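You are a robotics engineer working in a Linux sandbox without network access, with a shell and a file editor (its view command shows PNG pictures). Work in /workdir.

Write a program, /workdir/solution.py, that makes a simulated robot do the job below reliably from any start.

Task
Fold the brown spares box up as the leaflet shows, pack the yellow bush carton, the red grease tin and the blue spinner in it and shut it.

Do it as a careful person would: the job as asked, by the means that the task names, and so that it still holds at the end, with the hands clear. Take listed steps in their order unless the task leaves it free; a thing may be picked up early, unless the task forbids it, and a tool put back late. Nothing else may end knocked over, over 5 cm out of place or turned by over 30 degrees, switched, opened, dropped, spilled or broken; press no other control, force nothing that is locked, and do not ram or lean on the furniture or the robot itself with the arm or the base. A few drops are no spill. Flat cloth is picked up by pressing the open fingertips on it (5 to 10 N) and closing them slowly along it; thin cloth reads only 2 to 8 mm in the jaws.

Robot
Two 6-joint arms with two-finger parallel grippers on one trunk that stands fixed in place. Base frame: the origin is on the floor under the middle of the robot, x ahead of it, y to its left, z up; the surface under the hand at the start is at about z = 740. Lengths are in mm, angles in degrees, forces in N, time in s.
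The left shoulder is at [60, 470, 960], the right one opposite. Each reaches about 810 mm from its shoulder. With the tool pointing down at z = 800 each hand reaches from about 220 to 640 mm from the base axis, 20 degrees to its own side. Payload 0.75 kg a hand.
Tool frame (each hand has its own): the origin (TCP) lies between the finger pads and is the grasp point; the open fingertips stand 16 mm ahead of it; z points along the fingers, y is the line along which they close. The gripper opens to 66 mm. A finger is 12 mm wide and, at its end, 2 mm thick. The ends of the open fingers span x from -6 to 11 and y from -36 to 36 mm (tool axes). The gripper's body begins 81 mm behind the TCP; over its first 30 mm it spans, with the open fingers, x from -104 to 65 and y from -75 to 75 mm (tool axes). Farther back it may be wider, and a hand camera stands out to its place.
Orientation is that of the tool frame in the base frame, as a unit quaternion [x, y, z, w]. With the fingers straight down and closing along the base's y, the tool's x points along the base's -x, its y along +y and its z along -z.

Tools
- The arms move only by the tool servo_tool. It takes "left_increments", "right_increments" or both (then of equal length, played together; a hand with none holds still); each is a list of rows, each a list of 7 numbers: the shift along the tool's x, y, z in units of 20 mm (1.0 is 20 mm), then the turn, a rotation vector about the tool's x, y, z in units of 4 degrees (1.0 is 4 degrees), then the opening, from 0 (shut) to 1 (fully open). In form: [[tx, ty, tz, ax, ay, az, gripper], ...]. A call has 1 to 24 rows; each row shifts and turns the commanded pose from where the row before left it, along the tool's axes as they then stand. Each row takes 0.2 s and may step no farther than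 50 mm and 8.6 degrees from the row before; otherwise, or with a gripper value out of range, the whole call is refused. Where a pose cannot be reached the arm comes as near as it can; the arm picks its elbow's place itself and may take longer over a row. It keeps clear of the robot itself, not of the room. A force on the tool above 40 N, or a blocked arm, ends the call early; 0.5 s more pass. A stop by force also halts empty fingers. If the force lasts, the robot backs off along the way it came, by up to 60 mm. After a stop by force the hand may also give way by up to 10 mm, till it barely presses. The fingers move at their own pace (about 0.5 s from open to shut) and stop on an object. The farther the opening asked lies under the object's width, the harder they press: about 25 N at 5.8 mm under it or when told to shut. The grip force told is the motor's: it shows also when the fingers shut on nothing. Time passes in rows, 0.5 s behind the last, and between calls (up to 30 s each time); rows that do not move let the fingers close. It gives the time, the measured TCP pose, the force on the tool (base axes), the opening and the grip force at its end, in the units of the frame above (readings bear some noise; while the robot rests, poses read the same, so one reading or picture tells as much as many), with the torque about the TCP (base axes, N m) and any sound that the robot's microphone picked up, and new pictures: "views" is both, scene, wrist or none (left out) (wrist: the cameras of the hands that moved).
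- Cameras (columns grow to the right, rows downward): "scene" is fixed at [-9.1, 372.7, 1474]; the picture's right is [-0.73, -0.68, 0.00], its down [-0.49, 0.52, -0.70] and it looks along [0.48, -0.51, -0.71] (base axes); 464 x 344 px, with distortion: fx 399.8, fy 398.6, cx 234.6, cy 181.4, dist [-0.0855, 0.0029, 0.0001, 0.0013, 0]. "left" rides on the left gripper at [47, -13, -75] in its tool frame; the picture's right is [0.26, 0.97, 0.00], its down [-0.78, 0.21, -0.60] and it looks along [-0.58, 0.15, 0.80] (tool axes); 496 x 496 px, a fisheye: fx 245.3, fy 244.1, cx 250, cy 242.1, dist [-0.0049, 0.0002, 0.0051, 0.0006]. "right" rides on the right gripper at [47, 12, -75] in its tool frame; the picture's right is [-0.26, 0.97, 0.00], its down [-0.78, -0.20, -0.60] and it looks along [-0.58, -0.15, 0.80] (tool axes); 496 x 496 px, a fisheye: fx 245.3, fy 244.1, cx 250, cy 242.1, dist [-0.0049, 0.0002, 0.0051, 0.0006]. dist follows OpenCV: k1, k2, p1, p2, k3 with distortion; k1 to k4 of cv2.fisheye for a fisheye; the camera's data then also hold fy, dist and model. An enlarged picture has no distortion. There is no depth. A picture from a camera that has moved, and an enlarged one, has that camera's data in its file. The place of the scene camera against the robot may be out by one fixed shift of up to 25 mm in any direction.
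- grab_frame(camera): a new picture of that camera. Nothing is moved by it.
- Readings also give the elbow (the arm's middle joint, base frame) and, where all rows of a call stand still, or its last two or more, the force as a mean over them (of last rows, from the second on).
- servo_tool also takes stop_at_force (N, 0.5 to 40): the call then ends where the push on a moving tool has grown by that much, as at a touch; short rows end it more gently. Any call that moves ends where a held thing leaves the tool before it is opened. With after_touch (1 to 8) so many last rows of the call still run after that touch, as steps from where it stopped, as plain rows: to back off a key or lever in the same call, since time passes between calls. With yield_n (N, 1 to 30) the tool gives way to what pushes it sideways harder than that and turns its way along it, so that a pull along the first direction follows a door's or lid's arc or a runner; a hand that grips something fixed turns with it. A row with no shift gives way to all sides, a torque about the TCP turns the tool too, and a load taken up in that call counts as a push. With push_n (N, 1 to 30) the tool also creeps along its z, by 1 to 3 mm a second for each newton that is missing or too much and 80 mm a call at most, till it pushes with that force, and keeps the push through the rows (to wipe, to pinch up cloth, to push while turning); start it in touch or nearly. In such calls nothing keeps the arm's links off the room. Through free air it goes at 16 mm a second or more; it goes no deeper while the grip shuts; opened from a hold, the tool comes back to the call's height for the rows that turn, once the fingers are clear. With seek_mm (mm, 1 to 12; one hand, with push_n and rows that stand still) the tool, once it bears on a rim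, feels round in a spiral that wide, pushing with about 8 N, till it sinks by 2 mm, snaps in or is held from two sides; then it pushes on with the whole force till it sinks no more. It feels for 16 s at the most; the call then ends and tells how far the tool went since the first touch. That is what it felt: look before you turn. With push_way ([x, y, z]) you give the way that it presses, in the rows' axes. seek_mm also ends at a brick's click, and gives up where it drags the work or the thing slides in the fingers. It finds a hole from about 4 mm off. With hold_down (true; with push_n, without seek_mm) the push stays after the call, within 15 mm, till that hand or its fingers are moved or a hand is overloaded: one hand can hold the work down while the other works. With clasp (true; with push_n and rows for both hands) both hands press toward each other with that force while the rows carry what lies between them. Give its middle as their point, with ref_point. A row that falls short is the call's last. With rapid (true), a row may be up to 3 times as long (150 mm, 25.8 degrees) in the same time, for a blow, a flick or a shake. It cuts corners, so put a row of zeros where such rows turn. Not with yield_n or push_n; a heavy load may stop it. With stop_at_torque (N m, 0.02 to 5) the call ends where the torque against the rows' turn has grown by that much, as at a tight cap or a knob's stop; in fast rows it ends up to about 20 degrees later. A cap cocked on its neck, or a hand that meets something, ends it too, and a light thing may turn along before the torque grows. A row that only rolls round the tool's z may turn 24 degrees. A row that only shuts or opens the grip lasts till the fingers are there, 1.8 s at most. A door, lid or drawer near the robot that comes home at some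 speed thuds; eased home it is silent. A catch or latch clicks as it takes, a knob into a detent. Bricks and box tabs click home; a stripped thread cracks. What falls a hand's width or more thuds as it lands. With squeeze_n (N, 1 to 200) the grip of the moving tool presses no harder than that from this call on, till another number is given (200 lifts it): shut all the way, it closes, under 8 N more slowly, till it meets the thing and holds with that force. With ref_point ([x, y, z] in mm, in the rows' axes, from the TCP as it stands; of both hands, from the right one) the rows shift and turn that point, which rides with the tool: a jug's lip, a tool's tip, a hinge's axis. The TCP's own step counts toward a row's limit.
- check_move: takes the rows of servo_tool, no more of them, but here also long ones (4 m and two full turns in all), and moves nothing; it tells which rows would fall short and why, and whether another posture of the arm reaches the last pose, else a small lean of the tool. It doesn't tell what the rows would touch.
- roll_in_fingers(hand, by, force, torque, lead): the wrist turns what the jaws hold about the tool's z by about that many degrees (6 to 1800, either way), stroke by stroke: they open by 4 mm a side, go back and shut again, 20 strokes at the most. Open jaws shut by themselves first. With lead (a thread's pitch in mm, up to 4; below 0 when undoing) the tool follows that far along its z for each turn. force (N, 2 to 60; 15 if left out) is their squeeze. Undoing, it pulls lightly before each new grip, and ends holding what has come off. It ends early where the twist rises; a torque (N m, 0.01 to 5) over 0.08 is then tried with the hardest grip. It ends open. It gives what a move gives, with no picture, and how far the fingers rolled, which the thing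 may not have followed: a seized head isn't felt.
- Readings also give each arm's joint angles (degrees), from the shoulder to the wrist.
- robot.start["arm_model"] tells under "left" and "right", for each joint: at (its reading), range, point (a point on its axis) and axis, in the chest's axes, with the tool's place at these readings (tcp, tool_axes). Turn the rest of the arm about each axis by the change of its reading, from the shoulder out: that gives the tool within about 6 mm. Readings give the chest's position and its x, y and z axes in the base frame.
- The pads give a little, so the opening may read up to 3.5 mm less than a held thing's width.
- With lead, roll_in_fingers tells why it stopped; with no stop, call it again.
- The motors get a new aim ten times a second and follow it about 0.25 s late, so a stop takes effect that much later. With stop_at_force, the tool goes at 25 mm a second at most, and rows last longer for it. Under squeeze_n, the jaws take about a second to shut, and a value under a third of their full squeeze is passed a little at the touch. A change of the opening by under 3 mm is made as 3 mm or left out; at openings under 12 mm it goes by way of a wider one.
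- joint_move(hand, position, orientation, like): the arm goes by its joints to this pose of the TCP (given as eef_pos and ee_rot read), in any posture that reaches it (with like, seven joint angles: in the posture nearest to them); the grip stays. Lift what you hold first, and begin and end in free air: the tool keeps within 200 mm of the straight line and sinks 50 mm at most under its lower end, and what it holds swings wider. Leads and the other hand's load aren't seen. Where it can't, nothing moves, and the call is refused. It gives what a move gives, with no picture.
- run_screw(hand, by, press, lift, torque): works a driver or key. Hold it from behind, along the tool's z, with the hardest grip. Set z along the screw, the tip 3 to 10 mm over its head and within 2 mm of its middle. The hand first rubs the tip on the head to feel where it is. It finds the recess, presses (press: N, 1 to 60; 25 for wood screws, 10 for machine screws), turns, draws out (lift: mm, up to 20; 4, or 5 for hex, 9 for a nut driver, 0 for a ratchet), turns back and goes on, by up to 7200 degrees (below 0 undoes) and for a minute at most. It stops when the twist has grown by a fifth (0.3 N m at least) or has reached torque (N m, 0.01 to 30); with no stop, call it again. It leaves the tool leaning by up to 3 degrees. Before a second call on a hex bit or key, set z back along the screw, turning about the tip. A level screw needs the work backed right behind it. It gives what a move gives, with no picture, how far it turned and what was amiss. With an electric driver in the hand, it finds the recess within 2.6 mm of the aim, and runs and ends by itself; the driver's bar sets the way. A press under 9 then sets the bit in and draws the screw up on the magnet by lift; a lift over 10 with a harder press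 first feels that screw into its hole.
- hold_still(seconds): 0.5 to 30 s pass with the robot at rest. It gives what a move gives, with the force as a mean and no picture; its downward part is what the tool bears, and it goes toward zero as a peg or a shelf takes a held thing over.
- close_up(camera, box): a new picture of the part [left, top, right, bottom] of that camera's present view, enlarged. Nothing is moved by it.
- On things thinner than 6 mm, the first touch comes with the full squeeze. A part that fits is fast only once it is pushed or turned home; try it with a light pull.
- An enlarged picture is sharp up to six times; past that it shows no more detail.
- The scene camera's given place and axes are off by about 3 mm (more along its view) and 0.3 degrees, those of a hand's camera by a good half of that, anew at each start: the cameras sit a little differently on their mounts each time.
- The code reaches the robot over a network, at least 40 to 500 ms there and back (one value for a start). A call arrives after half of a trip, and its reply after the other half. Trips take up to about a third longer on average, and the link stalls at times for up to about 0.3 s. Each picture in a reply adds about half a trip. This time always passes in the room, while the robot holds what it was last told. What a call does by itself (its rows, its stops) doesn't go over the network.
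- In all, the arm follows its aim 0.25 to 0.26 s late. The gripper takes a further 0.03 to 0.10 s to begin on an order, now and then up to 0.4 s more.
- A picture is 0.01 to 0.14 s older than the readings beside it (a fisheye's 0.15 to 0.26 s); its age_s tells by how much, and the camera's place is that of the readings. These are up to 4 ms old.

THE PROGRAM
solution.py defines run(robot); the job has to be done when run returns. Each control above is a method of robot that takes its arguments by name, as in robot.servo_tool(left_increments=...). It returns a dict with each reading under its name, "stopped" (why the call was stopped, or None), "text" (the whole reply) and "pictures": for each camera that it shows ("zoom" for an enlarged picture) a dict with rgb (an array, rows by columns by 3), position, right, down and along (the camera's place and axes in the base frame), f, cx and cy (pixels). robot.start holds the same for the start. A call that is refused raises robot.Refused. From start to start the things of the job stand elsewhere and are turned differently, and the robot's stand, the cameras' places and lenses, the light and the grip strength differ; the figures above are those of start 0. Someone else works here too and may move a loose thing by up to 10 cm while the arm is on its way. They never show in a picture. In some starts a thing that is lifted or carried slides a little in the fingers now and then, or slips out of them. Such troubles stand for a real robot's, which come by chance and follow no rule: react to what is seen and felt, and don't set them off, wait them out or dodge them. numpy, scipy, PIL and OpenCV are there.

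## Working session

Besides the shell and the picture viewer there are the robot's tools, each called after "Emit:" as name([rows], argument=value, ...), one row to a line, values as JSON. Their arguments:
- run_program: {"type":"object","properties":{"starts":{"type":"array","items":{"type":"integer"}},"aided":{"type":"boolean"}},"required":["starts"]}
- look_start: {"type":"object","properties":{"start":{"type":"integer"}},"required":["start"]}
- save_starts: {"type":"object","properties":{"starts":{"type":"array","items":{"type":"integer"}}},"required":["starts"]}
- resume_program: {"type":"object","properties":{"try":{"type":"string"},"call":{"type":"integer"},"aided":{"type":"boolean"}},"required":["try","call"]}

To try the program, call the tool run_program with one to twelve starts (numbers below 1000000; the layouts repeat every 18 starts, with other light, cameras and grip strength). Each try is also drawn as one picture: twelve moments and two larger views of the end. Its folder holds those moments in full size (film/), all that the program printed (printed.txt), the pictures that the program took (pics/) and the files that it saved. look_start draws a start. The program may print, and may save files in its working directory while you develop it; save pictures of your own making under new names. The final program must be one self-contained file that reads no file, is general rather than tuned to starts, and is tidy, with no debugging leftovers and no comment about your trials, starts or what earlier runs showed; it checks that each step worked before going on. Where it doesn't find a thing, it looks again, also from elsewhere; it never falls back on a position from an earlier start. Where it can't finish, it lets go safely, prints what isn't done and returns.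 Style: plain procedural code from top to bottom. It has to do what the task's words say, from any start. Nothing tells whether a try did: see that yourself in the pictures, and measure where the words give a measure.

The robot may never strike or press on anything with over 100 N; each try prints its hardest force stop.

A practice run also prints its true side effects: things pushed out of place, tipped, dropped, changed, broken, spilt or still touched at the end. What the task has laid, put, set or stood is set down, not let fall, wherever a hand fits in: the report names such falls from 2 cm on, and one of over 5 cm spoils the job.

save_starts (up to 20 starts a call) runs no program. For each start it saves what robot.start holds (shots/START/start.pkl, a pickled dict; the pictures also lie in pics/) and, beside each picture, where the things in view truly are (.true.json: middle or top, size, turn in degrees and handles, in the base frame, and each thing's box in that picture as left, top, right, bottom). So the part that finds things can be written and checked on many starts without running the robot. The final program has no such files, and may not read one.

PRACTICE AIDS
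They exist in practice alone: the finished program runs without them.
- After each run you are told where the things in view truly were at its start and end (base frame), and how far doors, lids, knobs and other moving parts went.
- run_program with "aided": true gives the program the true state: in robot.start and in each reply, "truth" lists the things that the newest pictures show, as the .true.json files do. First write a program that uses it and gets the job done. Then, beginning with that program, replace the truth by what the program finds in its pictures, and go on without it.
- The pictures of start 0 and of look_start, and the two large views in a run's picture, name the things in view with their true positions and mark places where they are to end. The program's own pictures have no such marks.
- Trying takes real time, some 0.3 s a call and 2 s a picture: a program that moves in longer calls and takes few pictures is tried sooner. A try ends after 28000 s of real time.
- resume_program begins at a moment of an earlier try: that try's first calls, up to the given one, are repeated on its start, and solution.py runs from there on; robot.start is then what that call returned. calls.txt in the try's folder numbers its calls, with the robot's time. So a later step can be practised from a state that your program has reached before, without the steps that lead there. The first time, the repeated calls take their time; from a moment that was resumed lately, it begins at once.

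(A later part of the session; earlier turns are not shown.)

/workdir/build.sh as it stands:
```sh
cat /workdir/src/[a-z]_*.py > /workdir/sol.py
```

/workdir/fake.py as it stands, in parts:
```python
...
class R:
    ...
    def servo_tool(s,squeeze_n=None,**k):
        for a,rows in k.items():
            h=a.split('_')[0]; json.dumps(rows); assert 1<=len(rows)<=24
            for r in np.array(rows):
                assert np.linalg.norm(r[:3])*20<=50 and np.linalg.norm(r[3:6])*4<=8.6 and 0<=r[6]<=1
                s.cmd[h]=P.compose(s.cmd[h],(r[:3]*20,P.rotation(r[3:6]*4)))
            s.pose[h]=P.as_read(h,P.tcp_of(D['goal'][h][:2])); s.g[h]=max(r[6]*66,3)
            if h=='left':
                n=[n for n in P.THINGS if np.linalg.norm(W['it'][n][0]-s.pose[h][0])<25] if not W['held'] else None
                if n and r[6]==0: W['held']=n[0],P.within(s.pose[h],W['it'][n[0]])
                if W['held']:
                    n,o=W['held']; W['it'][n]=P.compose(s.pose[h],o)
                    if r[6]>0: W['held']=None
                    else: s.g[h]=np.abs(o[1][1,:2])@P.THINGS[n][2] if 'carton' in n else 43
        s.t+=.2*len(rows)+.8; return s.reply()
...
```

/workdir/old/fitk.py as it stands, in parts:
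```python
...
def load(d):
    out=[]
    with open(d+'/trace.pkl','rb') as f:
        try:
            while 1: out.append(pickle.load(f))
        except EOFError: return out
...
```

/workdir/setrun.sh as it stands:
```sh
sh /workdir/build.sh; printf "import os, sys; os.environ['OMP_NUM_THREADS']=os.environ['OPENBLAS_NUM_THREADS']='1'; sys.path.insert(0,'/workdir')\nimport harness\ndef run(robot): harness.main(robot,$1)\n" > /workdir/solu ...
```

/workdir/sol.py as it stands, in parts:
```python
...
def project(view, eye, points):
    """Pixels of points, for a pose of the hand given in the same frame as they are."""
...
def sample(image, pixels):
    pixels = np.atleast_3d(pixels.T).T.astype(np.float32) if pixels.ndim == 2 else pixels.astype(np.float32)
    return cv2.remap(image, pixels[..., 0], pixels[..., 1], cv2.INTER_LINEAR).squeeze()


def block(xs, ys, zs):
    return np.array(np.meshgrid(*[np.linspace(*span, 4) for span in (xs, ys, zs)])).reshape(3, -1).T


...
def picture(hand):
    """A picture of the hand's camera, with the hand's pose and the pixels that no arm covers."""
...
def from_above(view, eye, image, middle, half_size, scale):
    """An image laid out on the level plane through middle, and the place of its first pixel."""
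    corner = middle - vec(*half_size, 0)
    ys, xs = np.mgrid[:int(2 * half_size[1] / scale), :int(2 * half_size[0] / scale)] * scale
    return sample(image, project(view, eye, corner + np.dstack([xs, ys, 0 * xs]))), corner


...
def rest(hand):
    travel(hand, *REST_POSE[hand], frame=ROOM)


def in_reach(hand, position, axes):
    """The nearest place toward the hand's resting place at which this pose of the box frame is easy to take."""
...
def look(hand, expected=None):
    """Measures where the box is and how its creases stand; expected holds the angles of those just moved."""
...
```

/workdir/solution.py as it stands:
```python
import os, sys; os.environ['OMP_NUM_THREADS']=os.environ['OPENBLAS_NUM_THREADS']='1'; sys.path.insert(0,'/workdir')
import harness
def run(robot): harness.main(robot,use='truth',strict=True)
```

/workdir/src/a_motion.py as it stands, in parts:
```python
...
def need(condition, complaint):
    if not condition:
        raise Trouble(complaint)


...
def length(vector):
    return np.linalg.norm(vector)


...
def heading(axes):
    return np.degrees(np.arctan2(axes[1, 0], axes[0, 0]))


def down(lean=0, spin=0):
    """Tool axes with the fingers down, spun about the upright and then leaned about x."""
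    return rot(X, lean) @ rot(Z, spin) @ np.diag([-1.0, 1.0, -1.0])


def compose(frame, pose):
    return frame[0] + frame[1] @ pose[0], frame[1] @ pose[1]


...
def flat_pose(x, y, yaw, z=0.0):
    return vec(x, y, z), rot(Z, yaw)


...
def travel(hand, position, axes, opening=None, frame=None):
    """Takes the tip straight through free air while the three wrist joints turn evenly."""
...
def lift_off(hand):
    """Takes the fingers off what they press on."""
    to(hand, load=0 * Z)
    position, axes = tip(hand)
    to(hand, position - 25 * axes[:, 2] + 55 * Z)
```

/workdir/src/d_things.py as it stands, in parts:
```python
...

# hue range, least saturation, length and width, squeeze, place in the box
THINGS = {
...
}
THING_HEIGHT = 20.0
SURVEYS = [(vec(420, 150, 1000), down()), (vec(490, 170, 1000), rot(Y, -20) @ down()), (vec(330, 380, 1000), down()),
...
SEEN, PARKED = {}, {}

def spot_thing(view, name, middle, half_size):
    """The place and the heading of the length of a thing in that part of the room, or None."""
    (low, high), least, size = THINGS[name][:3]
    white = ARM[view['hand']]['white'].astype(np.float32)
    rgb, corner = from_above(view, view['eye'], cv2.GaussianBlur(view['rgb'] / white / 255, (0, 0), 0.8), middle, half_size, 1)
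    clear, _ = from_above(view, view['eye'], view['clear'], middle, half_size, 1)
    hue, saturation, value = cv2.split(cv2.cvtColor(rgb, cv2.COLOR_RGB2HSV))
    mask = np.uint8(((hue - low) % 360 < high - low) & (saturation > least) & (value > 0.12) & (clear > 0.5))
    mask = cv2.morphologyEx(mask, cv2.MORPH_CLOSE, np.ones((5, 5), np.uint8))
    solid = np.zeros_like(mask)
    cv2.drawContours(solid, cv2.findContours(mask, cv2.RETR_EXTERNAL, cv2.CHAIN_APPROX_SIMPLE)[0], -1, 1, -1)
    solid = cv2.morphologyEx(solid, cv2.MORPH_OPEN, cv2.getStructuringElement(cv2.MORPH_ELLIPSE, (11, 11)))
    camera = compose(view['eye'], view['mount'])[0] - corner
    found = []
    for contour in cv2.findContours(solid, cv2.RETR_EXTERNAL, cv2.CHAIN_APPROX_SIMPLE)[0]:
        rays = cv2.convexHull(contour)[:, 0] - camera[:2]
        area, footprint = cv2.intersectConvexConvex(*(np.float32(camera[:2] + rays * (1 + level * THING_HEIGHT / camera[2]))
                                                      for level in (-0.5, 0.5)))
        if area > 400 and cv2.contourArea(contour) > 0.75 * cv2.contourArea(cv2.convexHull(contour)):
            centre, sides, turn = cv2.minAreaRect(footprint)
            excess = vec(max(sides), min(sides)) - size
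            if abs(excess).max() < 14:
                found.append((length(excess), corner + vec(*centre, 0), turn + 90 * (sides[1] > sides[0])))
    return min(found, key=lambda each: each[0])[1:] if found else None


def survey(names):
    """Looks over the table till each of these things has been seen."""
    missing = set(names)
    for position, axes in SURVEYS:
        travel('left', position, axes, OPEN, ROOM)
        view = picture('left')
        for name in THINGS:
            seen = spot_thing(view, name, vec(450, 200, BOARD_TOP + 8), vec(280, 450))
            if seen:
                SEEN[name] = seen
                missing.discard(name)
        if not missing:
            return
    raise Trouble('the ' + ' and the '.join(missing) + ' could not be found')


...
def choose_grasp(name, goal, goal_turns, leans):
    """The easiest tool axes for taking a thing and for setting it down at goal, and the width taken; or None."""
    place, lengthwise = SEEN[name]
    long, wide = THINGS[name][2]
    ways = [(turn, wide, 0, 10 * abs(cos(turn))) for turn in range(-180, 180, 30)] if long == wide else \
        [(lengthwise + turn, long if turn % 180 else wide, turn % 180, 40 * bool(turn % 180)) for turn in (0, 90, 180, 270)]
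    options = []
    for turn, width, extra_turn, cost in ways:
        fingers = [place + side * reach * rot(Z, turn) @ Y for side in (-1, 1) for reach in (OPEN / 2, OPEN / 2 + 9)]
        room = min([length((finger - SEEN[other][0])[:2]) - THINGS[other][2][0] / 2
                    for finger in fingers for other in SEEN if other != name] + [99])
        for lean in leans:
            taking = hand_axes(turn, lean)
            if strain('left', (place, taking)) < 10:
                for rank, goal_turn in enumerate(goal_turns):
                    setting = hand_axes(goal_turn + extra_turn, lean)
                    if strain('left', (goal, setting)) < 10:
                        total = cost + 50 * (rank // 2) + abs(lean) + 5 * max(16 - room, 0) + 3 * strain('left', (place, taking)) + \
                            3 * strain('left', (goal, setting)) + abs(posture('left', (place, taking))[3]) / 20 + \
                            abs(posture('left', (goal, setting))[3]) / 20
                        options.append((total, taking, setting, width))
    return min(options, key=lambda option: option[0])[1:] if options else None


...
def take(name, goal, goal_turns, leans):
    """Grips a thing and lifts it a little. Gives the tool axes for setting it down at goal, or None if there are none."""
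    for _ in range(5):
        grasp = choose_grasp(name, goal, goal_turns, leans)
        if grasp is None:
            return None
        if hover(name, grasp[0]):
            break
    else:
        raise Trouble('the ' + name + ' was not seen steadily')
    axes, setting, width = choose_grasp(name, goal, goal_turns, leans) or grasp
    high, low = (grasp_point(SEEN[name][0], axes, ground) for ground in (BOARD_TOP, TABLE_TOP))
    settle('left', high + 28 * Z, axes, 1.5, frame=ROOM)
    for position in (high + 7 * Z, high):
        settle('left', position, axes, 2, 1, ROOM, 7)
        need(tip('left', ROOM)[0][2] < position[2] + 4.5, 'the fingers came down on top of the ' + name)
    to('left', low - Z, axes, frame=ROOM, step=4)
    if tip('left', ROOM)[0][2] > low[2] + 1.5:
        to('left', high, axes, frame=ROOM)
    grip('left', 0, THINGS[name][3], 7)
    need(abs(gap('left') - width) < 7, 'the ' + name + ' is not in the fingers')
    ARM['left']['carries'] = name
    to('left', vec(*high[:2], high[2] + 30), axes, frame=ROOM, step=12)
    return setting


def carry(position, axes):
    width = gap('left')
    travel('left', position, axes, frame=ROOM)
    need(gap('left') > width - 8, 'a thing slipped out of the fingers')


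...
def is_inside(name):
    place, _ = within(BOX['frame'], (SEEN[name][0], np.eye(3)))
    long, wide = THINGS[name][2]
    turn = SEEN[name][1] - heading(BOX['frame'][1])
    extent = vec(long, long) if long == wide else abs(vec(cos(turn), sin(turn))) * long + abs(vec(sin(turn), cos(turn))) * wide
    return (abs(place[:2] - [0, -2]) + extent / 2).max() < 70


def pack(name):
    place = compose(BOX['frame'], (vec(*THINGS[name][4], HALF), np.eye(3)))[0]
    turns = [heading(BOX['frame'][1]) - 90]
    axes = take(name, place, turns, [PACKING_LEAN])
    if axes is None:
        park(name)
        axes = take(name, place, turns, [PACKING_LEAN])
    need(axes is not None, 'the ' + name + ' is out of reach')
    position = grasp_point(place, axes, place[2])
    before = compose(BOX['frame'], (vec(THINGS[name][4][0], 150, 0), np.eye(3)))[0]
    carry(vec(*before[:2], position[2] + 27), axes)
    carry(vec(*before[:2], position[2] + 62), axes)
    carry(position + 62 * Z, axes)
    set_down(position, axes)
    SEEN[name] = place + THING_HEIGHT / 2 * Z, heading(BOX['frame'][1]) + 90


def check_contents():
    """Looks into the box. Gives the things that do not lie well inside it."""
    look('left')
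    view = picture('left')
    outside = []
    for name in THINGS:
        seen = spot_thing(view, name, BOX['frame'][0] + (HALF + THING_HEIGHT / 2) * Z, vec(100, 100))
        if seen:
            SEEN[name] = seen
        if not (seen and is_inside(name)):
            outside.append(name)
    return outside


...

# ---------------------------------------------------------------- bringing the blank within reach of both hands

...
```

View /workdir/v.png

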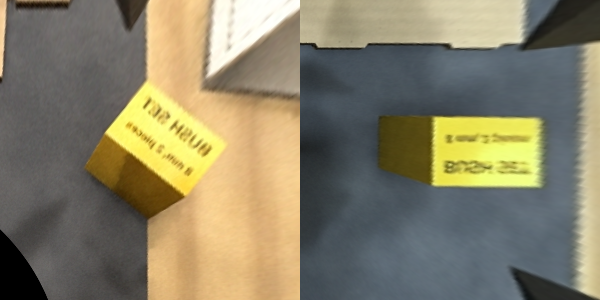

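```bash
cd /workdir; python3 - <<'E'
s=open('src/d_things.py').read()
i=s.index('# hue range'); j=s.index('THING_HEIGHT =')
s=s[:i]+'''# colours (lowest hue, highest hue, least saturation) from plain to doubtful, length and width, squeeze, place in the box
THINGS = {
    'blue spinner': ([(195, 245, 0.3), (195, 245, 0.2)], (42, 42), 16, (28, -5)),
    'red grease tin': ([(-20, 14, 0.35), (-25, 14, 0.18)], (44, 44), 18, (-25, -40)),
    'yellow bush carton': ([(43, 70, 0.42), (34, 70, 0.62), (47, 70, 0.17), (39, 70, 0.5)], (56, 36), 8, (-28, 22)),
}
'''+s[j:]
i=s.index('def spot_thing'); j=s.index('def survey')
s=s[:i]+'''def footprints(mask, camera):
    """The rectangles round the footprints of the plump blots of a mask that is laid out at the things' half height."""
    mask = cv2.morphologyEx(np.uint8(mask), cv2.MORPH_CLOSE, np.ones((5, 5), np.uint8))
    solid = np.zeros_like(mask)
    cv2.drawContours(solid, cv2.findContours(mask, cv2.RETR_EXTERNAL, cv2.CHAIN_APPROX_SIMPLE)[0], -1, 1, -1)
    solid = cv2.morphologyEx(solid, cv2.MORPH_OPEN, cv2.getStructuringElement(cv2.MORPH_ELLIPSE, (11, 11)))
    for contour in cv2.findContours(solid, cv2.RETR_EXTERNAL, cv2.CHAIN_APPROX_SIMPLE)[0]:
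        hull = cv2.convexHull(contour)[:, 0]
        area, footprint = cv2.intersectConvexConvex(
            *(np.float32(hull + (hull - camera[:2]) * level * THING_HEIGHT / camera[2]) for level in (-0.5, 0.5)))
        if area > 400 and cv2.contourArea(contour) > 0.75 * cv2.contourArea(hull):
            yield cv2.minAreaRect(footprint)


def spot_thing(view, name, middle, half_size):
    """The place and the heading of the length of a thing in that part of the room, or None."""
    colours, size = THINGS[name][:2]
    white = ARM[view['hand']]['white'].astype(np.float32)
    rgb, corner = from_above(view, view['eye'], cv2.GaussianBlur(view['rgb'] / white / 255, (0, 0), 0.8), middle, half_size, 1)
    clear, _ = from_above(view, view['eye'], view['clear'], middle, half_size, 1)
    hue, saturation, value = cv2.split(cv2.cvtColor(rgb, cv2.COLOR_RGB2HSV))
    mask, found = False, []
    for low, high, least in colours:
        mask |= ((hue - low) % 360 < high - low) & (saturation > least) & (value > 0.1) & (clear > 0.5)
        for centre, sides, turn in footprints(mask, compose(view['eye'], view['mount'])[0] - corner):
            excess = vec(max(sides), min(sides)) - size
            if abs(excess).max() < 14:
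                found.append((length(excess), corner + vec(*centre, 0), turn + 90 * (sides[1] > sides[0])))
    return min(found, key=lambda each: each[0])[1:] if found else None


'''+s[j:]
s=s.replace("THINGS[name][2]","THINGS[name][1]").replace("THINGS[other][2]","THINGS[other][1]").replace("THINGS[name][3]","THINGS[name][2]").replace("THINGS[name][4]","THINGS[name][3]")
i=s.index('def check_contents'); j=s.index('# ---------------------------------------------------------------- bringing')
s=s[:i]+'''def lies_inside(name):
    """Looks into the box, from more than one place if the thing was last known to be there."""
    for offset in ((0, 0, 0), (20, -30, 30), (-30, 0, 60)):
        travel('left', *in_reach('left', LOOK_POSE['left'][0] + offset, LOOK_POSE['left'][1]), OPEN)
        seen = spot_thing(picture('left'), name, BOX['frame'][0] + (HALF + THING_HEIGHT / 2) * Z, vec(110, 110))
        if seen:
            SEEN[name] = seen
        if seen or not is_inside(name):
            return is_inside(name)
    return False


def pack_things():
    lift_off('left')
    rest('right')
    for name in THINGS:
        for attempts in range(3, -1, -1):
            look('left')
            if lies_inside(name):
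                break
            need(attempts, 'the ' + name + ' does not lie in the box')
            travel('left', vec(-30, 200, 120), down(-16, -60))
            pack(name)


'''+s[j:]
s=s.replace("""    carry(vec(*before[:2], position[2] + 27), axes)
""","""    if length((SEEN[name][0] - BOX['frame'][0])[:2]) < 150:
        to('left', vec(*tip('left', ROOM)[0][:2], position[2] + 62), frame=ROOM)
    else:
        carry(vec(*before[:2], position[2] + 27), axes)
""")
open('src/d_things.py','w').write(s)
s=open('fake.py').read().replace("P.THINGS[n][2]","P.THINGS[n][1]"); open('fake.py','w').write(s)
E
cat > tv3.py <<'E'
"""spot all things in all saved views, against truth"""
import sys,glob,pickle; from sol import *
np.set_printoptions(precision=1,suppress=True,linewidth=220); E={n:[] for n in THINGS}
for f in sorted(sum((glob.glob(f'runs/{a}/view_*.pkl') for a in sys.argv[1:]),[])):
    d=pickle.load(open(f,'rb')); v=d['view']; v['clear']=np.float32(v['clear']); ARM[v['hand']]=d['arm']
    if v['hand']!='left' or d['offset'] is None or not any(k in d['where'] for k in('hover','survey','check_c','lies_in')): continue
    for n in THINGS:
        t=d['now'].get(n)
        if not t or t['tilt']>30: continue
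        P=compose(d['offset'],flat_pose(*t['centre'][:2],t['yaw'],t['centre'][2])); px=project(v,v['eye'],P[0]+block((-25,25),(-25,25),(-10,10)))
        if sample(v['clear'],px).min()<1 or length(P[0]-v['eye'][0])>(130 if 'hover' in d['where'] and 'survey' not in d['where'] else 400): continue
        r=spot_thing(v,n,P[0],vec(90,90)); e=None if r is None else np.r_[(r[0]-P[0])[:2],((r[1]-heading(P[1])+90)%180-90)*('carton' in n)]
        if e is None or abs(e).max()>3.5: print(f[5:-4],d['where'][-20:],n,e,t['tilt'])
        else: E[n].append(e)
for n in E: print(n,len(E[n]),np.mean(E[n],0),np.std(E[n],0))
E
sh setrun.sh "use='truth',strict=True"; python3 tv3.py '087*' '088*'; python3 fake.py 5; grep -E 'EXC|need|PRINT' /tmp/f/000_start0/log.txt | cut -c1-150 | sort | uniq -c | head
```

```text
087_start5/view_0050 survey yellow bush carton None 0
088_start11/view_0737 check_contents>look blue spinner [ 3.7 -1.   0. ] 0
088_start11/view_0737 check_contents>look red grease tin [-4.   1.7 -0. ] 0
088_start11/view_0739 check_contents blue spinner [ 3.7 -1.   0. ] 0
088_start11/view_0739 check_contents red grease tin [-4.3  1.6 -0. ] 0
088_start11/view_0743 pack>take>hover blue spinner None 0
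088_start11/view_0743 pack>take>hover red grease tin [-4.7  0.5 -0. ] 0
088_start11/view_0746 ck>take>hover>survey red grease tin [-4.3  1.6 -0. ] 0
088_start11/view_0749 pack>take>hover blue spinner None 0
088_start11/view_0749 pack>take>hover red grease tin [-5.9  2.7 -0. ] 0
088_start11/view_0752 ck>take>hover>survey red grease tin [-4.6  1.3 -0. ] 0
088_start11/view_0755 pack>take>hover blue spinner None 0
088_start11/view_0755 pack>take>hover red grease tin [-6.   3.3 -0. ] 0
088_start2/view_0076 park>hover red grease tin [-4.8  3.7 -0. ] 0
088_start2/view_0099 park>hover blue spinner [-6.3  3.3  0. ] 0
088_start2/view_0099 park>hover red grease tin [-6.1  4.1  0. ] 0
blue spinner 29 [-0.   0.1  0. ] [1.7 1.  0. ]
red grease tin 34 [-0.   0.2  0. ] [1.3 1.8 0. ]
yellow bush carton 25 [ 0.4 -0.   0.1] [1.6 1.1 0.6]
The box is folded, packed and shut.
      1 ## PRINT The box is folded, packed and shut.
```

Emit:
run_program(starts=[0,1,2,5,10,14], aided=true)

```text
start 0: the program ran to its end; ended at 1137 s after 623 calls; force stops 0; side effects: none; picture: runs/089_start0/film.png
truly, at the start (base frame, mm): brown spares box middle [482.0, -146.0, 749.0], turned 170.0 degrees; yellow bush carton middle [297.0, 60.0, 758.0], turned -88.0 degrees; brown spares box inside top [481.0, -148.0, 751.0], turned 170.0 degrees; red grease tin middle [481.0, 205.0, 755.0], turned -33.0 degrees; blue spinner middle [314.0, 159.0, 758.0], turned -101.0 degrees; brown spares box right side middle [376.0, -127.0, 749.0], turned to -0.0 degrees (shut 90.0, open 0.0); purple plug middle [543.0, 291.0, 746.0], turned 90.0 degrees; brown spares box right front ear middle [396.0, -17.0, 749.0], turned to -0.0 degrees (shut 90.0, open 0.0); red plug middle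 [543.0, 333.0, 746.0], turned 90.0 degrees; white plug middle [543.0, 375.0, 746.0], turned 90.0 degrees; brown spares box right back ear middle [356.0, -237.0, 749.0], turned to 0.0 degrees (shut 90.0, open 0.0); black work board middle [454.0, -198.0, 744.0], turned -89.0 degrees; brown spares box front wall middle [502.0, -36.0, 749.0], turned to -0.0 degrees (shut 90.0, open 0.0); brown spares box wall top middle [507.0, -8.0, 749.0], turned to 0.0 degrees (shut 90.0, open 0.0); brown spares box back wall middle [462.0, -257.0, 749.0], turned to -0.0 degrees (shut 90.0, open 0.0); brown spares box inner wall middle [512.0, 20.0, 749.0], turned to 0.0 degrees (shut 90.0, open 0.0)
truly, at the end (base frame, mm): brown spares box middle [379.0, -7.0, 749.0], turned 177.0 degrees; yellow bush carton middle [320.0, 505.0, 750.0], turned 90.0 degrees; brown spares box inside top [379.0, -8.0, 751.0], turned 177.0 degrees; red grease tin middle [321.0, 352.0, 750.0], turned -35.0 degrees; blue spinner middle [383.0, 385.0, 750.0], turned -98.0 degrees; brown spares box lid flap middle [364.0, -255.0, 897.0], turned to 77.6 degrees (shut 90.0, open 0.0); white plug middle [543.0, 375.0, 746.0], turned 90.0 degrees; red plug middle [543.0, 333.0, 746.0], turned 90.0 degrees; purple plug middle [543.0, 291.0, 746.0], turned 90.0 degrees; brown spares box right lid wing middle [292.0, -185.0, 847.0], turned to 92.8 degrees (shut 90.0, open 0.0); brown spares box lid middle [368.0, -199.0, 829.0], turned to -0.3 degrees (shut 90.0, open 0.0); brown spares box left lid wing middle [444.0, -194.0, 847.0], turned to 93.2 degrees (shut 90.0, open 0.0); brown spares box wall top middle [386.0, 118.0, 786.0], turned to 55.4 degrees (shut 90.0, open 0.0); brown spares box front wall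 middle [385.0, 99.0, 766.0], turned to 40.9 degrees (shut 90.0, open 0.0); brown spares box inner wall middle [385.0, 94.0, 798.0], turned to 64.4 degrees (shut 90.0, open 0.0); white lead middle [662.0, 375.0, 743.0]
truly, parts that move: brown spares box right side turns from 90 (shut) to 0 (open) degrees: -0 at the start, -0 to 145.3 on the way, 87.1 at the end; brown spares box right front ear turns from 90 (shut) to 0 (open) degrees: -0 at the start, -25.4 to 149.3 on the way, 88.2 at the end; brown spares box right back ear turns from 90 (shut) to 0 (open) degrees: 0 at the start, -25.3 to 149.2 on the way, 89.1 at the end; brown spares box front wall turns from 90 (shut) to 0 (open) degrees: -0 at the start, -0 to 90.9 on the way, 40.9 at the end; brown spares box wall top turns from 90 (shut) to 0 (open) degrees: 0 at the start, 0 to 97.5 on the way, 55.4 at the end; brown spares box back wall turns from 90 (shut) to 0 (open) degrees: -0 at the start, -1.8 to 87.9 on the way, 37.2 at the end; brown spares box inner wall turns from 90 (shut) to 0 (open) degrees: 0 at the start, 0 to 109.8 on the way, 64.4 at the end; brown spares box left side turns from 90 (shut) to 0 (open) degrees: -0 at the start, -0 to 142 on the way, 85.1 at the end
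While packing the three things: the blue spinner is not in the fingers.

start 1: the program ran to its end; ended at 472 s after 252 calls; force stops 0; side effects: none; picture: runs/089_start1/film.png
truly, at the start (base frame, mm): brown spares box middle [444.0, -206.0, 749.0], turned 180.0 degrees; yellow bush carton middle [610.0, 48.0, 758.0], turned -142.0 degrees; brown spares box inside top [444.0, -208.0, 751.0], turned 180.0 degrees; red grease tin middle [434.0, 106.0, 758.0], turned -144.0 degrees; blue spinner middle [320.0, 90.0, 758.0], turned -81.0 degrees; brown spares box right front ear middle [338.0, -93.0, 749.0], turned to -0.0 degrees (shut 90.0, open 0.0); brown spares box right side middle [337.0, -206.0, 749.0], turned to -0.0 degrees (shut 90.0, open 0.0); brown spares box front wall middle [445.0, -94.0, 749.0], turned to -0.0 degrees (shut 90.0, open 0.0); brown spares box inner wall middle [445.0, -37.0, 749.0], turned to 0.0 degrees (shut 90.0, open 0.0); brown spares box wall top middle [445.0, -65.0, 749.0], turned to -0.0 degrees (shut 90.0, open 0.0); brown spares box right back ear middle [337.0, -317.0, 749.0], turned to 0.0 degrees (shut 90.0, open 0.0); black work board middle [444.0, -253.0, 744.0], turned -90.0 degrees; brown spares box back wall middle [444.0, -318.0, 749.0], turned to -0.0 degrees (shut 90.0, open 0.0); brown spares box left front ear middle [552.0, -94.0, 749.0], turned to -0.0 degrees (shut 90.0, open 0.0); purple plug middle [543.0, 241.0, 746.0], turned 90.0 degrees; brown spares box left side middle [552.0, -207.0, 749.0], turned to -0.0 degrees (shut 90.0, open 0.0)
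truly, at the end (base frame, mm): brown spares box middle [420.0, -63.0, 749.0], turned 176.0 degrees; yellow bush carton middle [320.0, 509.0, 750.0], turned 0.0 degrees; brown spares box inside top [420.0, -65.0, 751.0], turned 176.0 degrees; red grease tin middle [322.0, 348.0, 750.0], turned -144.0 degrees; blue spinner middle [320.0, 427.0, 750.0], turned -80.0 degrees; brown spares box left side middle [527.0, -71.0, 749.0], turned to -0.0 degrees (shut 90.0, open 0.0); brown spares box left back ear middle [519.0, -182.0, 750.0], turned to 0.0 degrees (shut 90.0, open 0.0); brown spares box back wall middle [412.0, -175.0, 749.0], turned to -0.0 degrees (shut 90.0, open 0.0); black work board middle [444.0, -253.0, 744.0], turned -90.0 degrees; brown spares box left front ear middle [534.0, 42.0, 749.0], turned to 0.0 degrees (shut 90.0, open 0.0); brown spares box left lid wing middle [501.0, -292.0, 750.0], turned to 0.0 degrees (shut 90.0, open 0.0); brown spares box front wall middle [428.0, 49.0, 749.0], turned to -0.0 degrees (shut 90.0, open 0.0); brown spares box lid middle [404.0, -282.0, 750.0], turned to 0.0 degrees (shut 90.0, open 0.0); brown spares box right side middle [313.0, -55.0, 750.0], turned to 0.0 degrees (shut 90.0, open 0.0); brown spares box right back ear middle [305.0, -167.0, 750.0], turned to 0.0 degrees (shut 90.0, open 0.0); brown spares box wall top middle [430.0, 78.0, 749.0], turned to 0.0 degrees (shut 90.0, open 0.0)
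truly, parts that move: brown spares box right front ear turns from 90 (shut) to 0 (open) degrees: -0 at the start, -0 to -0 on the way, 0 at the end; brown spares box right side turns from 90 (shut) to 0 (open) degrees: -0 at the start, -0 to -0 on the way, 0 at the end; brown spares box front wall turns from 90 (shut) to 0 (open) degrees: -0 at the start, -0 to -0 on the way, -0 at the end; brown spares box inner wall turns from 90 (shut) to 0 (open) degrees: 0 at the start, 0 to 0 on the way, -0 at the end; brown spares box wall top turns from 90 (shut) to 0 (open) degrees: -0 at the start, -0 to -0 on the way, 0 at the end; brown spares box right back ear turns from 90 (shut) to 0 (open) degrees: 0 at the start, 0 to 0 on the way, 0 at the end; brown spares box back wall turns from 90 (shut) to 0 (open) degrees: -0 at the start, -0 to -0 on the way, -0 at the end; brown spares box left front ear turns from 90 (shut) to 0 (open) degrees: -0 at the start, -0 to -0 on the way, 0 at the end
While bringing the blank within reach: the blank did not come to its place.

start 2: the program ran to its end; ended at 197 s after 115 calls; force stops 0; side effects: none; picture: runs/089_start2/film.png
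truly, at the start (base frame, mm): brown spares box middle [493.0, -263.0, 749.0], turned -180.0 degrees; yellow bush carton middle [503.0, -4.0, 758.0], turned 1.0 degrees; brown spares box inside top [493.0, -265.0, 751.0], turned -180.0 degrees; red grease tin middle [467.0, 133.0, 758.0], turned 124.0 degrees; blue spinner middle [300.0, 7.0, 758.0], turned 158.0 degrees; brown spares box right front ear middle [385.0, -152.0, 749.0], turned to -0.0 degrees (shut 90.0, open 0.0); brown spares box right side middle [386.0, -264.0, 749.0], turned to -0.0 degrees (shut 90.0, open 0.0); black work board middle [449.0, -239.0, 744.0], turned -88.0 degrees; brown spares box front wall middle [492.0, -151.0, 749.0], turned to -0.0 degrees (shut 90.0, open 0.0); brown spares box wall top middle [492.0, -122.0, 749.0], turned to -0.0 degrees (shut 90.0, open 0.0); brown spares box inner wall middle [492.0, -94.0, 749.0], turned to -0.0 degrees (shut 90.0, open 0.0); brown spares box right back ear middle [387.0, -376.0, 749.0], turned to 0.0 degrees (shut 90.0, open 0.0); brown spares box back wall middle [494.0, -376.0, 749.0], turned to -0.0 degrees (shut 90.0, open 0.0); brown spares box left front ear middle [599.0, -150.0, 749.0], turned to -0.0 degrees (shut 90.0, open 0.0); brown spares box left side middle [600.0, -263.0, 749.0], turned to -0.0 degrees (shut 90.0, open 0.0); purple plug middle [543.0, 241.0, 746.0], turned 90.0 degrees
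truly, at the end (base frame, mm): brown spares box middle [493.0, -263.0, 749.0], turned -180.0 degrees; yellow bush carton middle [552.0, -29.0, 758.0], turned 1.0 degrees; brown spares box inside top [493.0, -265.0, 751.0], turned -180.0 degrees; red grease tin middle [324.0, 350.0, 750.0], turned 124.0 degrees; blue spinner middle [325.0, 430.0, 750.0], turned 158.0 degrees; purple plug middle [543.0, 241.0, 746.0], turned 90.0 degrees; red plug middle [543.0, 283.0, 746.0], turned 90.0 degrees; white plug middle [543.0, 325.0, 746.0], turned 90.0 degrees; brown spares box right back ear middle [387.0, -376.0, 750.0], turned to 0.0 degrees (shut 90.0, open 0.0); purple lead middle [662.0, 240.0, 743.0]; red lead middle [662.0, 283.0, 743.0]; brown spares box right side middle [386.0, -264.0, 750.0], turned to 0.0 degrees (shut 90.0, open 0.0); brown spares box right lid wing middle [398.0, -487.0, 749.0], turned to 0.0 degrees (shut 90.0, open 0.0); brown spares box back wall middle [494.0, -376.0, 749.0], turned to -0.0 degrees (shut 90.0, open 0.0); white lead middle [662.0, 325.0, 743.0]; black work board middle [449.0, -239.0, 744.0], turned -88.0 degrees
truly, parts that move: brown spares box right front ear turns from 90 (shut) to 0 (open) degrees: -0 at the start, -0 to -0 on the way, -0 at the end; brown spares box right side turns from 90 (shut) to 0 (open) degrees: -0 at the start, -0 to -0 on the way, 0 at the end; brown spares box front wall turns from 90 (shut) to 0 (open) degrees: -0 at the start, -0 to -0 on the way, 0 at the end; brown spares box wall top turns from 90 (shut) to 0 (open) degrees: -0 at the start, -0 to -0 on the way, -0 at the end; brown spares box inner wall turns from 90 (shut) to 0 (open) degrees: -0 at the start, -0 to -0 on the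 way, -0 at the end; brown spares box right back ear turns from 90 (shut) to 0 (open) degrees: 0 at the start, 0 to 0 on the way, 0 at the end; brown spares box back wall turns from 90 (shut) to 0 (open) degrees: -0 at the start, -0 to -0 on the way, -0 at the end; brown spares box left front ear turns from 90 (shut) to 0 (open) degrees: -0 at the start, -0 to -0 on the way, -0 at the end
While clearing the board: the yellow bush carton is out of reach.

start 5: the program ran to its end; ended at 1372 s after 798 calls; force stops 0; side effects: none; picture: runs/089_start5/film.png
truly, at the start (base frame, mm): brown spares box middle [398.0, -147.0, 749.0], turned 179.0 degrees; yellow bush carton middle [379.0, 84.0, 758.0], turned 4.0 degrees; brown spares box inside top [398.0, -149.0, 751.0], turned 179.0 degrees; red grease tin middle [523.0, 62.0, 758.0], turned -131.0 degrees; blue spinner middle [372.0, 201.0, 757.0], turned 38.0 degrees; brown spares box inner wall middle [401.0, 22.0, 749.0], turned to 0.0 degrees (shut 90.0, open 0.0); brown spares box wall top middle [401.0, -6.0, 749.0], turned to 0.0 degrees (shut 90.0, open 0.0); brown spares box right front ear middle [293.0, -33.0, 749.0], turned to -0.0 degrees (shut 90.0, open 0.0); brown spares box front wall middle [400.0, -35.0, 749.0], turned to -0.0 degrees (shut 90.0, open 0.0); brown spares box right side middle [291.0, -145.0, 749.0], turned to -0.0 degrees (shut 90.0, open 0.0); black work board middle [397.0, -194.0, 744.0], turned -91.0 degrees; brown spares box right back ear middle [288.0, -257.0, 749.0], turned to 0.0 degrees (shut 90.0, open 0.0); brown spares box back wall middle [395.0, -260.0, 749.0], turned to -0.0 degrees (shut 90.0, open 0.0); brown spares box left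 front ear middle [507.0, -37.0, 749.0], turned to -0.0 degrees (shut 90.0, open 0.0); brown spares box left side middle [505.0, -150.0, 749.0], turned to -0.0 degrees (shut 90.0, open 0.0); purple plug middle [493.0, 291.0, 746.0], turned 90.0 degrees
truly, at the end (base frame, mm): brown spares box middle [373.0, 8.0, 749.0], turned 179.0 degrees; yellow bush carton middle [346.0, 27.0, 761.0], turned -91.0 degrees; brown spares box inside top [373.0, 6.0, 751.0], turned 179.0 degrees; red grease tin middle [347.0, -28.0, 761.0], turned 17.0 degrees; blue spinner middle [401.0, 6.0, 761.0], turned 41.0 degrees; red plug middle [493.0, 333.0, 746.0], turned 90.0 degrees; white plug middle [493.0, 375.0, 746.0], turned 90.0 degrees; purple plug middle [493.0, 291.0, 746.0], turned 90.0 degrees; brown spares box wall top middle [374.0, 92.0, 801.0], turned to 82.7 degrees (shut 90.0, open 0.0); brown spares box right front ear middle [321.0, 92.0, 775.0], turned to 89.6 degrees (shut 90.0, open 0.0); brown spares box lid flap middle [374.0, 83.0, 789.0], turned to 89.7 degrees (shut 90.0, open 0.0); brown spares box front wall middle [374.0, 95.0, 775.0], turned to 89.5 degrees (shut 90.0, open 0.0); brown spares box inner wall middle [374.0, 88.0, 776.0], turned to 96.4 degrees (shut 90.0, open 0.0); black work board middle [396.0, -193.0, 744.0], turned -91.0 degrees; brown spares box lid middle [373.0, 1.0, 805.0], turned to 89.3 degrees (shut 90.0, open 0.0); brown spares box right lid wing middle [296.0, 6.0, 786.0], turned to 91.3 degrees (shut 90.0, open 0.0)
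truly, parts that move: brown spares box inner wall turns from 90 (shut) to 0 (open) degrees: 0 at the start, 0 to 107.2 on the way, 96.4 at the end; brown spares box wall top turns from 90 (shut) to 0 (open) degrees: 0 at the start, 0 to 97.3 on the way, 82.7 at the end; brown spares box right front ear turns from 90 (shut) to 0 (open) degrees: -0 at the start, -25.5 to 149.2 on the way, 89.6 at the end; brown spares box front wall turns from 90 (shut) to 0 (open) degrees: -0 at the start, -0 to 90.9 on the way, 89.5 at the end; brown spares box right side turns from 90 (shut) to 0 (open) degrees: -0 at the start, -0 to 145.3 on the way, 89.1 at the end; brown spares box right back ear turns from 90 (shut) to 0 (open) degrees: 0 at the start, -25.5 to 149 on the way, 89.4 at the end; brown spares box back wall turns from 90 (shut) to 0 (open) degrees: -0 at the start, -1.7 to 88.3 on the way, 87.3 at the end; brown spares box left front ear turns from 90 (shut) to 0 (open) degrees: -0 at the start, -14.8 to 148.9 on the way, 89.6 at the end
The box is folded, packed and shut.

start 10: the program ran to its end; ended at 248 s after 145 calls; force stops 0; side effects: none; picture: runs/089_start10/film.png
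truly, at the start (base frame, mm): brown spares box middle [352.0, -103.0, 749.0], turned 180.0 degrees; yellow bush carton middle [511.0, 118.0, 758.0], turned 90.0 degrees; brown spares box inside top [352.0, -105.0, 751.0], turned 180.0 degrees; red grease tin middle [347.0, 226.0, 758.0], turned 41.0 degrees; blue spinner middle [492.0, 247.0, 756.0], turned 11.0 degrees; brown spares box inner wall middle [352.0, 66.0, 749.0], turned to 0.0 degrees (shut 90.0, open 0.0); brown spares box right side middle [245.0, -103.0, 749.0], turned to -0.0 degrees (shut 90.0, open 0.0); purple plug middle [443.0, 341.0, 746.0], turned 90.0 degrees; brown spares box right front ear middle [245.0, 9.0, 749.0], turned to -0.0 degrees (shut 90.0, open 0.0); brown spares box wall top middle [352.0, 38.0, 749.0], turned to -0.0 degrees (shut 90.0, open 0.0); brown spares box front wall middle [352.0, 9.0, 749.0], turned to -0.0 degrees (shut 90.0, open 0.0); black work board middle [352.0, -150.0, 744.0], turned -90.0 degrees; red plug middle [443.0, 383.0, 746.0], turned 90.0 degrees; brown spares box right back ear middle [245.0, -215.0, 749.0], turned to 0.0 degrees (shut 90.0, open 0.0); brown spares box left front ear middle [459.0, 9.0, 749.0], turned to -0.0 degrees (shut 90.0, open 0.0); brown spares box back wall middle [352.0, -216.0, 749.0], turned to -0.0 degrees (shut 90.0, open 0.0)
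truly, at the end (base frame, mm): brown spares box middle [354.0, -10.0, 749.0], turned 179.0 degrees; yellow bush carton middle [323.0, 505.0, 750.0], turned -90.0 degrees; brown spares box inside top [354.0, -12.0, 751.0], turned 179.0 degrees; red grease tin middle [325.0, 428.0, 750.0], turned 41.0 degrees; blue spinner middle [323.0, 348.0, 750.0], turned 13.0 degrees; brown spares box right back ear middle [245.0, -119.0, 750.0], turned to 0.0 degrees (shut 90.0, open 0.0); brown spares box right lid wing middle [252.0, -230.0, 750.0], turned to 0.0 degrees (shut 90.0, open 0.0); brown spares box back wall middle [352.0, -122.0, 749.0], turned to 0.0 degrees (shut 90.0, open 0.0); brown spares box right side middle [247.0, -8.0, 750.0], turned to 0.0 degrees (shut 90.0, open 0.0); black work board middle [352.0, -150.0, 744.0], turned -90.0 degrees; brown spares box lid middle [349.0, -229.0, 750.0], turned to 0.0 degrees (shut 90.0, open 0.0); brown spares box left back ear middle [459.0, -124.0, 750.0], turned to 0.0 degrees (shut 90.0, open 0.0); brown spares box right front ear middle [250.0, 105.0, 750.0], turned to -0.0 degrees (shut 90.0, open 0.0); brown spares box lid flap middle [347.0, -332.0, 750.0], turned to -0.1 degrees (shut 90.0, open 0.0); brown spares box left lid wing middle [446.0, -235.0, 750.0], turned to -0.0 degrees (shut 90.0, open 0.0); brown spares box left side middle [461.0, -13.0, 749.0], turned to 0.0 degrees (shut 90.0, open 0.0)
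truly, parts that move: brown spares box inner wall turns from 90 (shut) to 0 (open) degrees: 0 at the start, 0 to 0 on the way, -0 at the end; brown spares box right side turns from 90 (shut) to 0 (open) degrees: -0 at the start, -0 to -0 on the way, 0 at the end; brown spares box right front ear turns from 90 (shut) to 0 (open) degrees: -0 at the start, -0 to -0 on the way, -0 at the end; brown spares box wall top turns from 90 (shut) to 0 (open) degrees: -0 at the start, -0 to -0 on the way, -0 at the end; brown spares box front wall turns from 90 (shut) to 0 (open) degrees: -0 at the start, -0 to -0 on the way, 0 at the end; brown spares box right back ear turns from 90 (shut) to 0 (open) degrees: 0 at the start, 0 to 0 on the way, 0 at the end; brown spares box left front ear turns from 90 (shut) to 0 (open) degrees: -0 at the start, -0 to -0 on the way, -0 at the end; brown spares box back wall turns from 90 (shut) to 0 (open) degrees: -0 at the start, -0 to -0 on the way, 0 at the end
While bringing the blank within reach: a pose was out of reach.

start 14: the program ran to its end; ended at 1470 s after 771 calls; force stops 0; side effects: none; picture: runs/089_start14/film.png
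truly, at the start (base frame, mm): brown spares box middle [404.0, -55.0, 749.0], turned -179.0 degrees; yellow bush carton middle [549.0, 270.0, 758.0], turned 12.0 degrees; brown spares box inside top [404.0, -57.0, 751.0], turned -179.0 degrees; red grease tin middle [482.0, 282.0, 758.0], turned 2.0 degrees; blue spinner middle [545.0, 166.0, 758.0], turned 18.0 degrees; brown spares box inner wall middle [403.0, 115.0, 749.0], turned to 0.0 degrees (shut 90.0, open 0.0); brown spares box wall top middle [403.0, 86.0, 749.0], turned to -0.0 degrees (shut 90.0, open 0.0); brown spares box front wall middle [403.0, 57.0, 749.0], turned to -0.0 degrees (shut 90.0, open 0.0); brown spares box right front ear middle [296.0, 56.0, 749.0], turned to -0.0 degrees (shut 90.0, open 0.0); brown spares box left front ear middle [510.0, 59.0, 749.0], turned to -0.0 degrees (shut 90.0, open 0.0); brown spares box right side middle [297.0, -56.0, 749.0], turned to -0.0 degrees (shut 90.0, open 0.0); purple plug middle [493.0, 391.0, 746.0], turned 90.0 degrees; brown spares box right back ear middle [299.0, -168.0, 749.0], turned to 0.0 degrees (shut 90.0, open 0.0); black work board middle [405.0, -102.0, 744.0], turned -89.0 degrees; brown spares box back wall middle [406.0, -167.0, 749.0], turned to -0.0 degrees (shut 90.0, open 0.0); red plug middle [493.0, 433.0, 746.0], turned 90.0 degrees
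truly, at the end (base frame, mm): brown spares box middle [386.0, -6.0, 749.0], turned 179.0 degrees; yellow bush carton middle [360.0, 13.0, 761.0], turned -91.0 degrees; brown spares box inside top [386.0, -7.0, 751.0], turned 179.0 degrees; red grease tin middle [362.0, -44.0, 761.0], turned -29.0 degrees; blue spinner middle [415.0, -12.0, 761.0], turned 18.0 degrees; purple plug middle [493.0, 391.0, 746.0], turned 90.0 degrees; brown spares box wall top middle [387.0, 78.0, 801.0], turned to 80.4 degrees (shut 90.0, open 0.0); red plug middle [493.0, 433.0, 746.0], turned 90.0 degrees; brown spares box right front ear middle [334.0, 78.0, 775.0], turned to 89.6 degrees (shut 90.0, open 0.0); brown spares box front wall middle [387.0, 81.0, 775.0], turned to 89.5 degrees (shut 90.0, open 0.0); brown spares box lid flap middle [387.0, 69.0, 787.0], turned to 89.2 degrees (shut 90.0, open 0.0); brown spares box inner wall middle [387.0, 74.0, 776.0], turned to 98.7 degrees (shut 90.0, open 0.0); white plug middle [493.0, 475.0, 746.0], turned 90.0 degrees; brown spares box lid middle [386.0, -13.0, 804.0], turned to 90.0 degrees (shut 90.0, open 0.0); purple lead middle [612.0, 390.0, 743.0]; brown spares box right lid wing middle [310.0, -8.0, 785.0], turned to 93.1 degrees (shut 90.0, open 0.0)
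truly, parts that move: brown spares box inner wall turns from 90 (shut) to 0 (open) degrees: 0 at the start, 0 to 107.5 on the way, 98.7 at the end; brown spares box wall top turns from 90 (shut) to 0 (open) degrees: -0 at the start, -0 to 98.1 on the way, 80.4 at the end; brown spares box front wall turns from 90 (shut) to 0 (open) degrees: -0 at the start, -0 to 90.9 on the way, 89.5 at the end; brown spares box right front ear turns from 90 (shut) to 0 (open) degrees: -0 at the start, -23.1 to 148.8 on the way, 89.6 at the end; brown spares box left front ear turns from 90 (shut) to 0 (open) degrees: -0 at the start, -19.8 to 148.3 on the way, 89.6 at the end; brown spares box right side turns from 90 (shut) to 0 (open) degrees: -0 at the start, -0 to 144.5 on the way, 89.1 at the end; brown spares box right back ear turns from 90 (shut) to 0 (open) degrees: 0 at the start, -23.1 to 149.1 on the way, 89.4 at the end; brown spares box back wall turns from 90 (shut) to 0 (open) degrees: -0 at the start, -1.8 to 88.7 on the way, 87.3 at the end
The box is folded, packed and shut.
```

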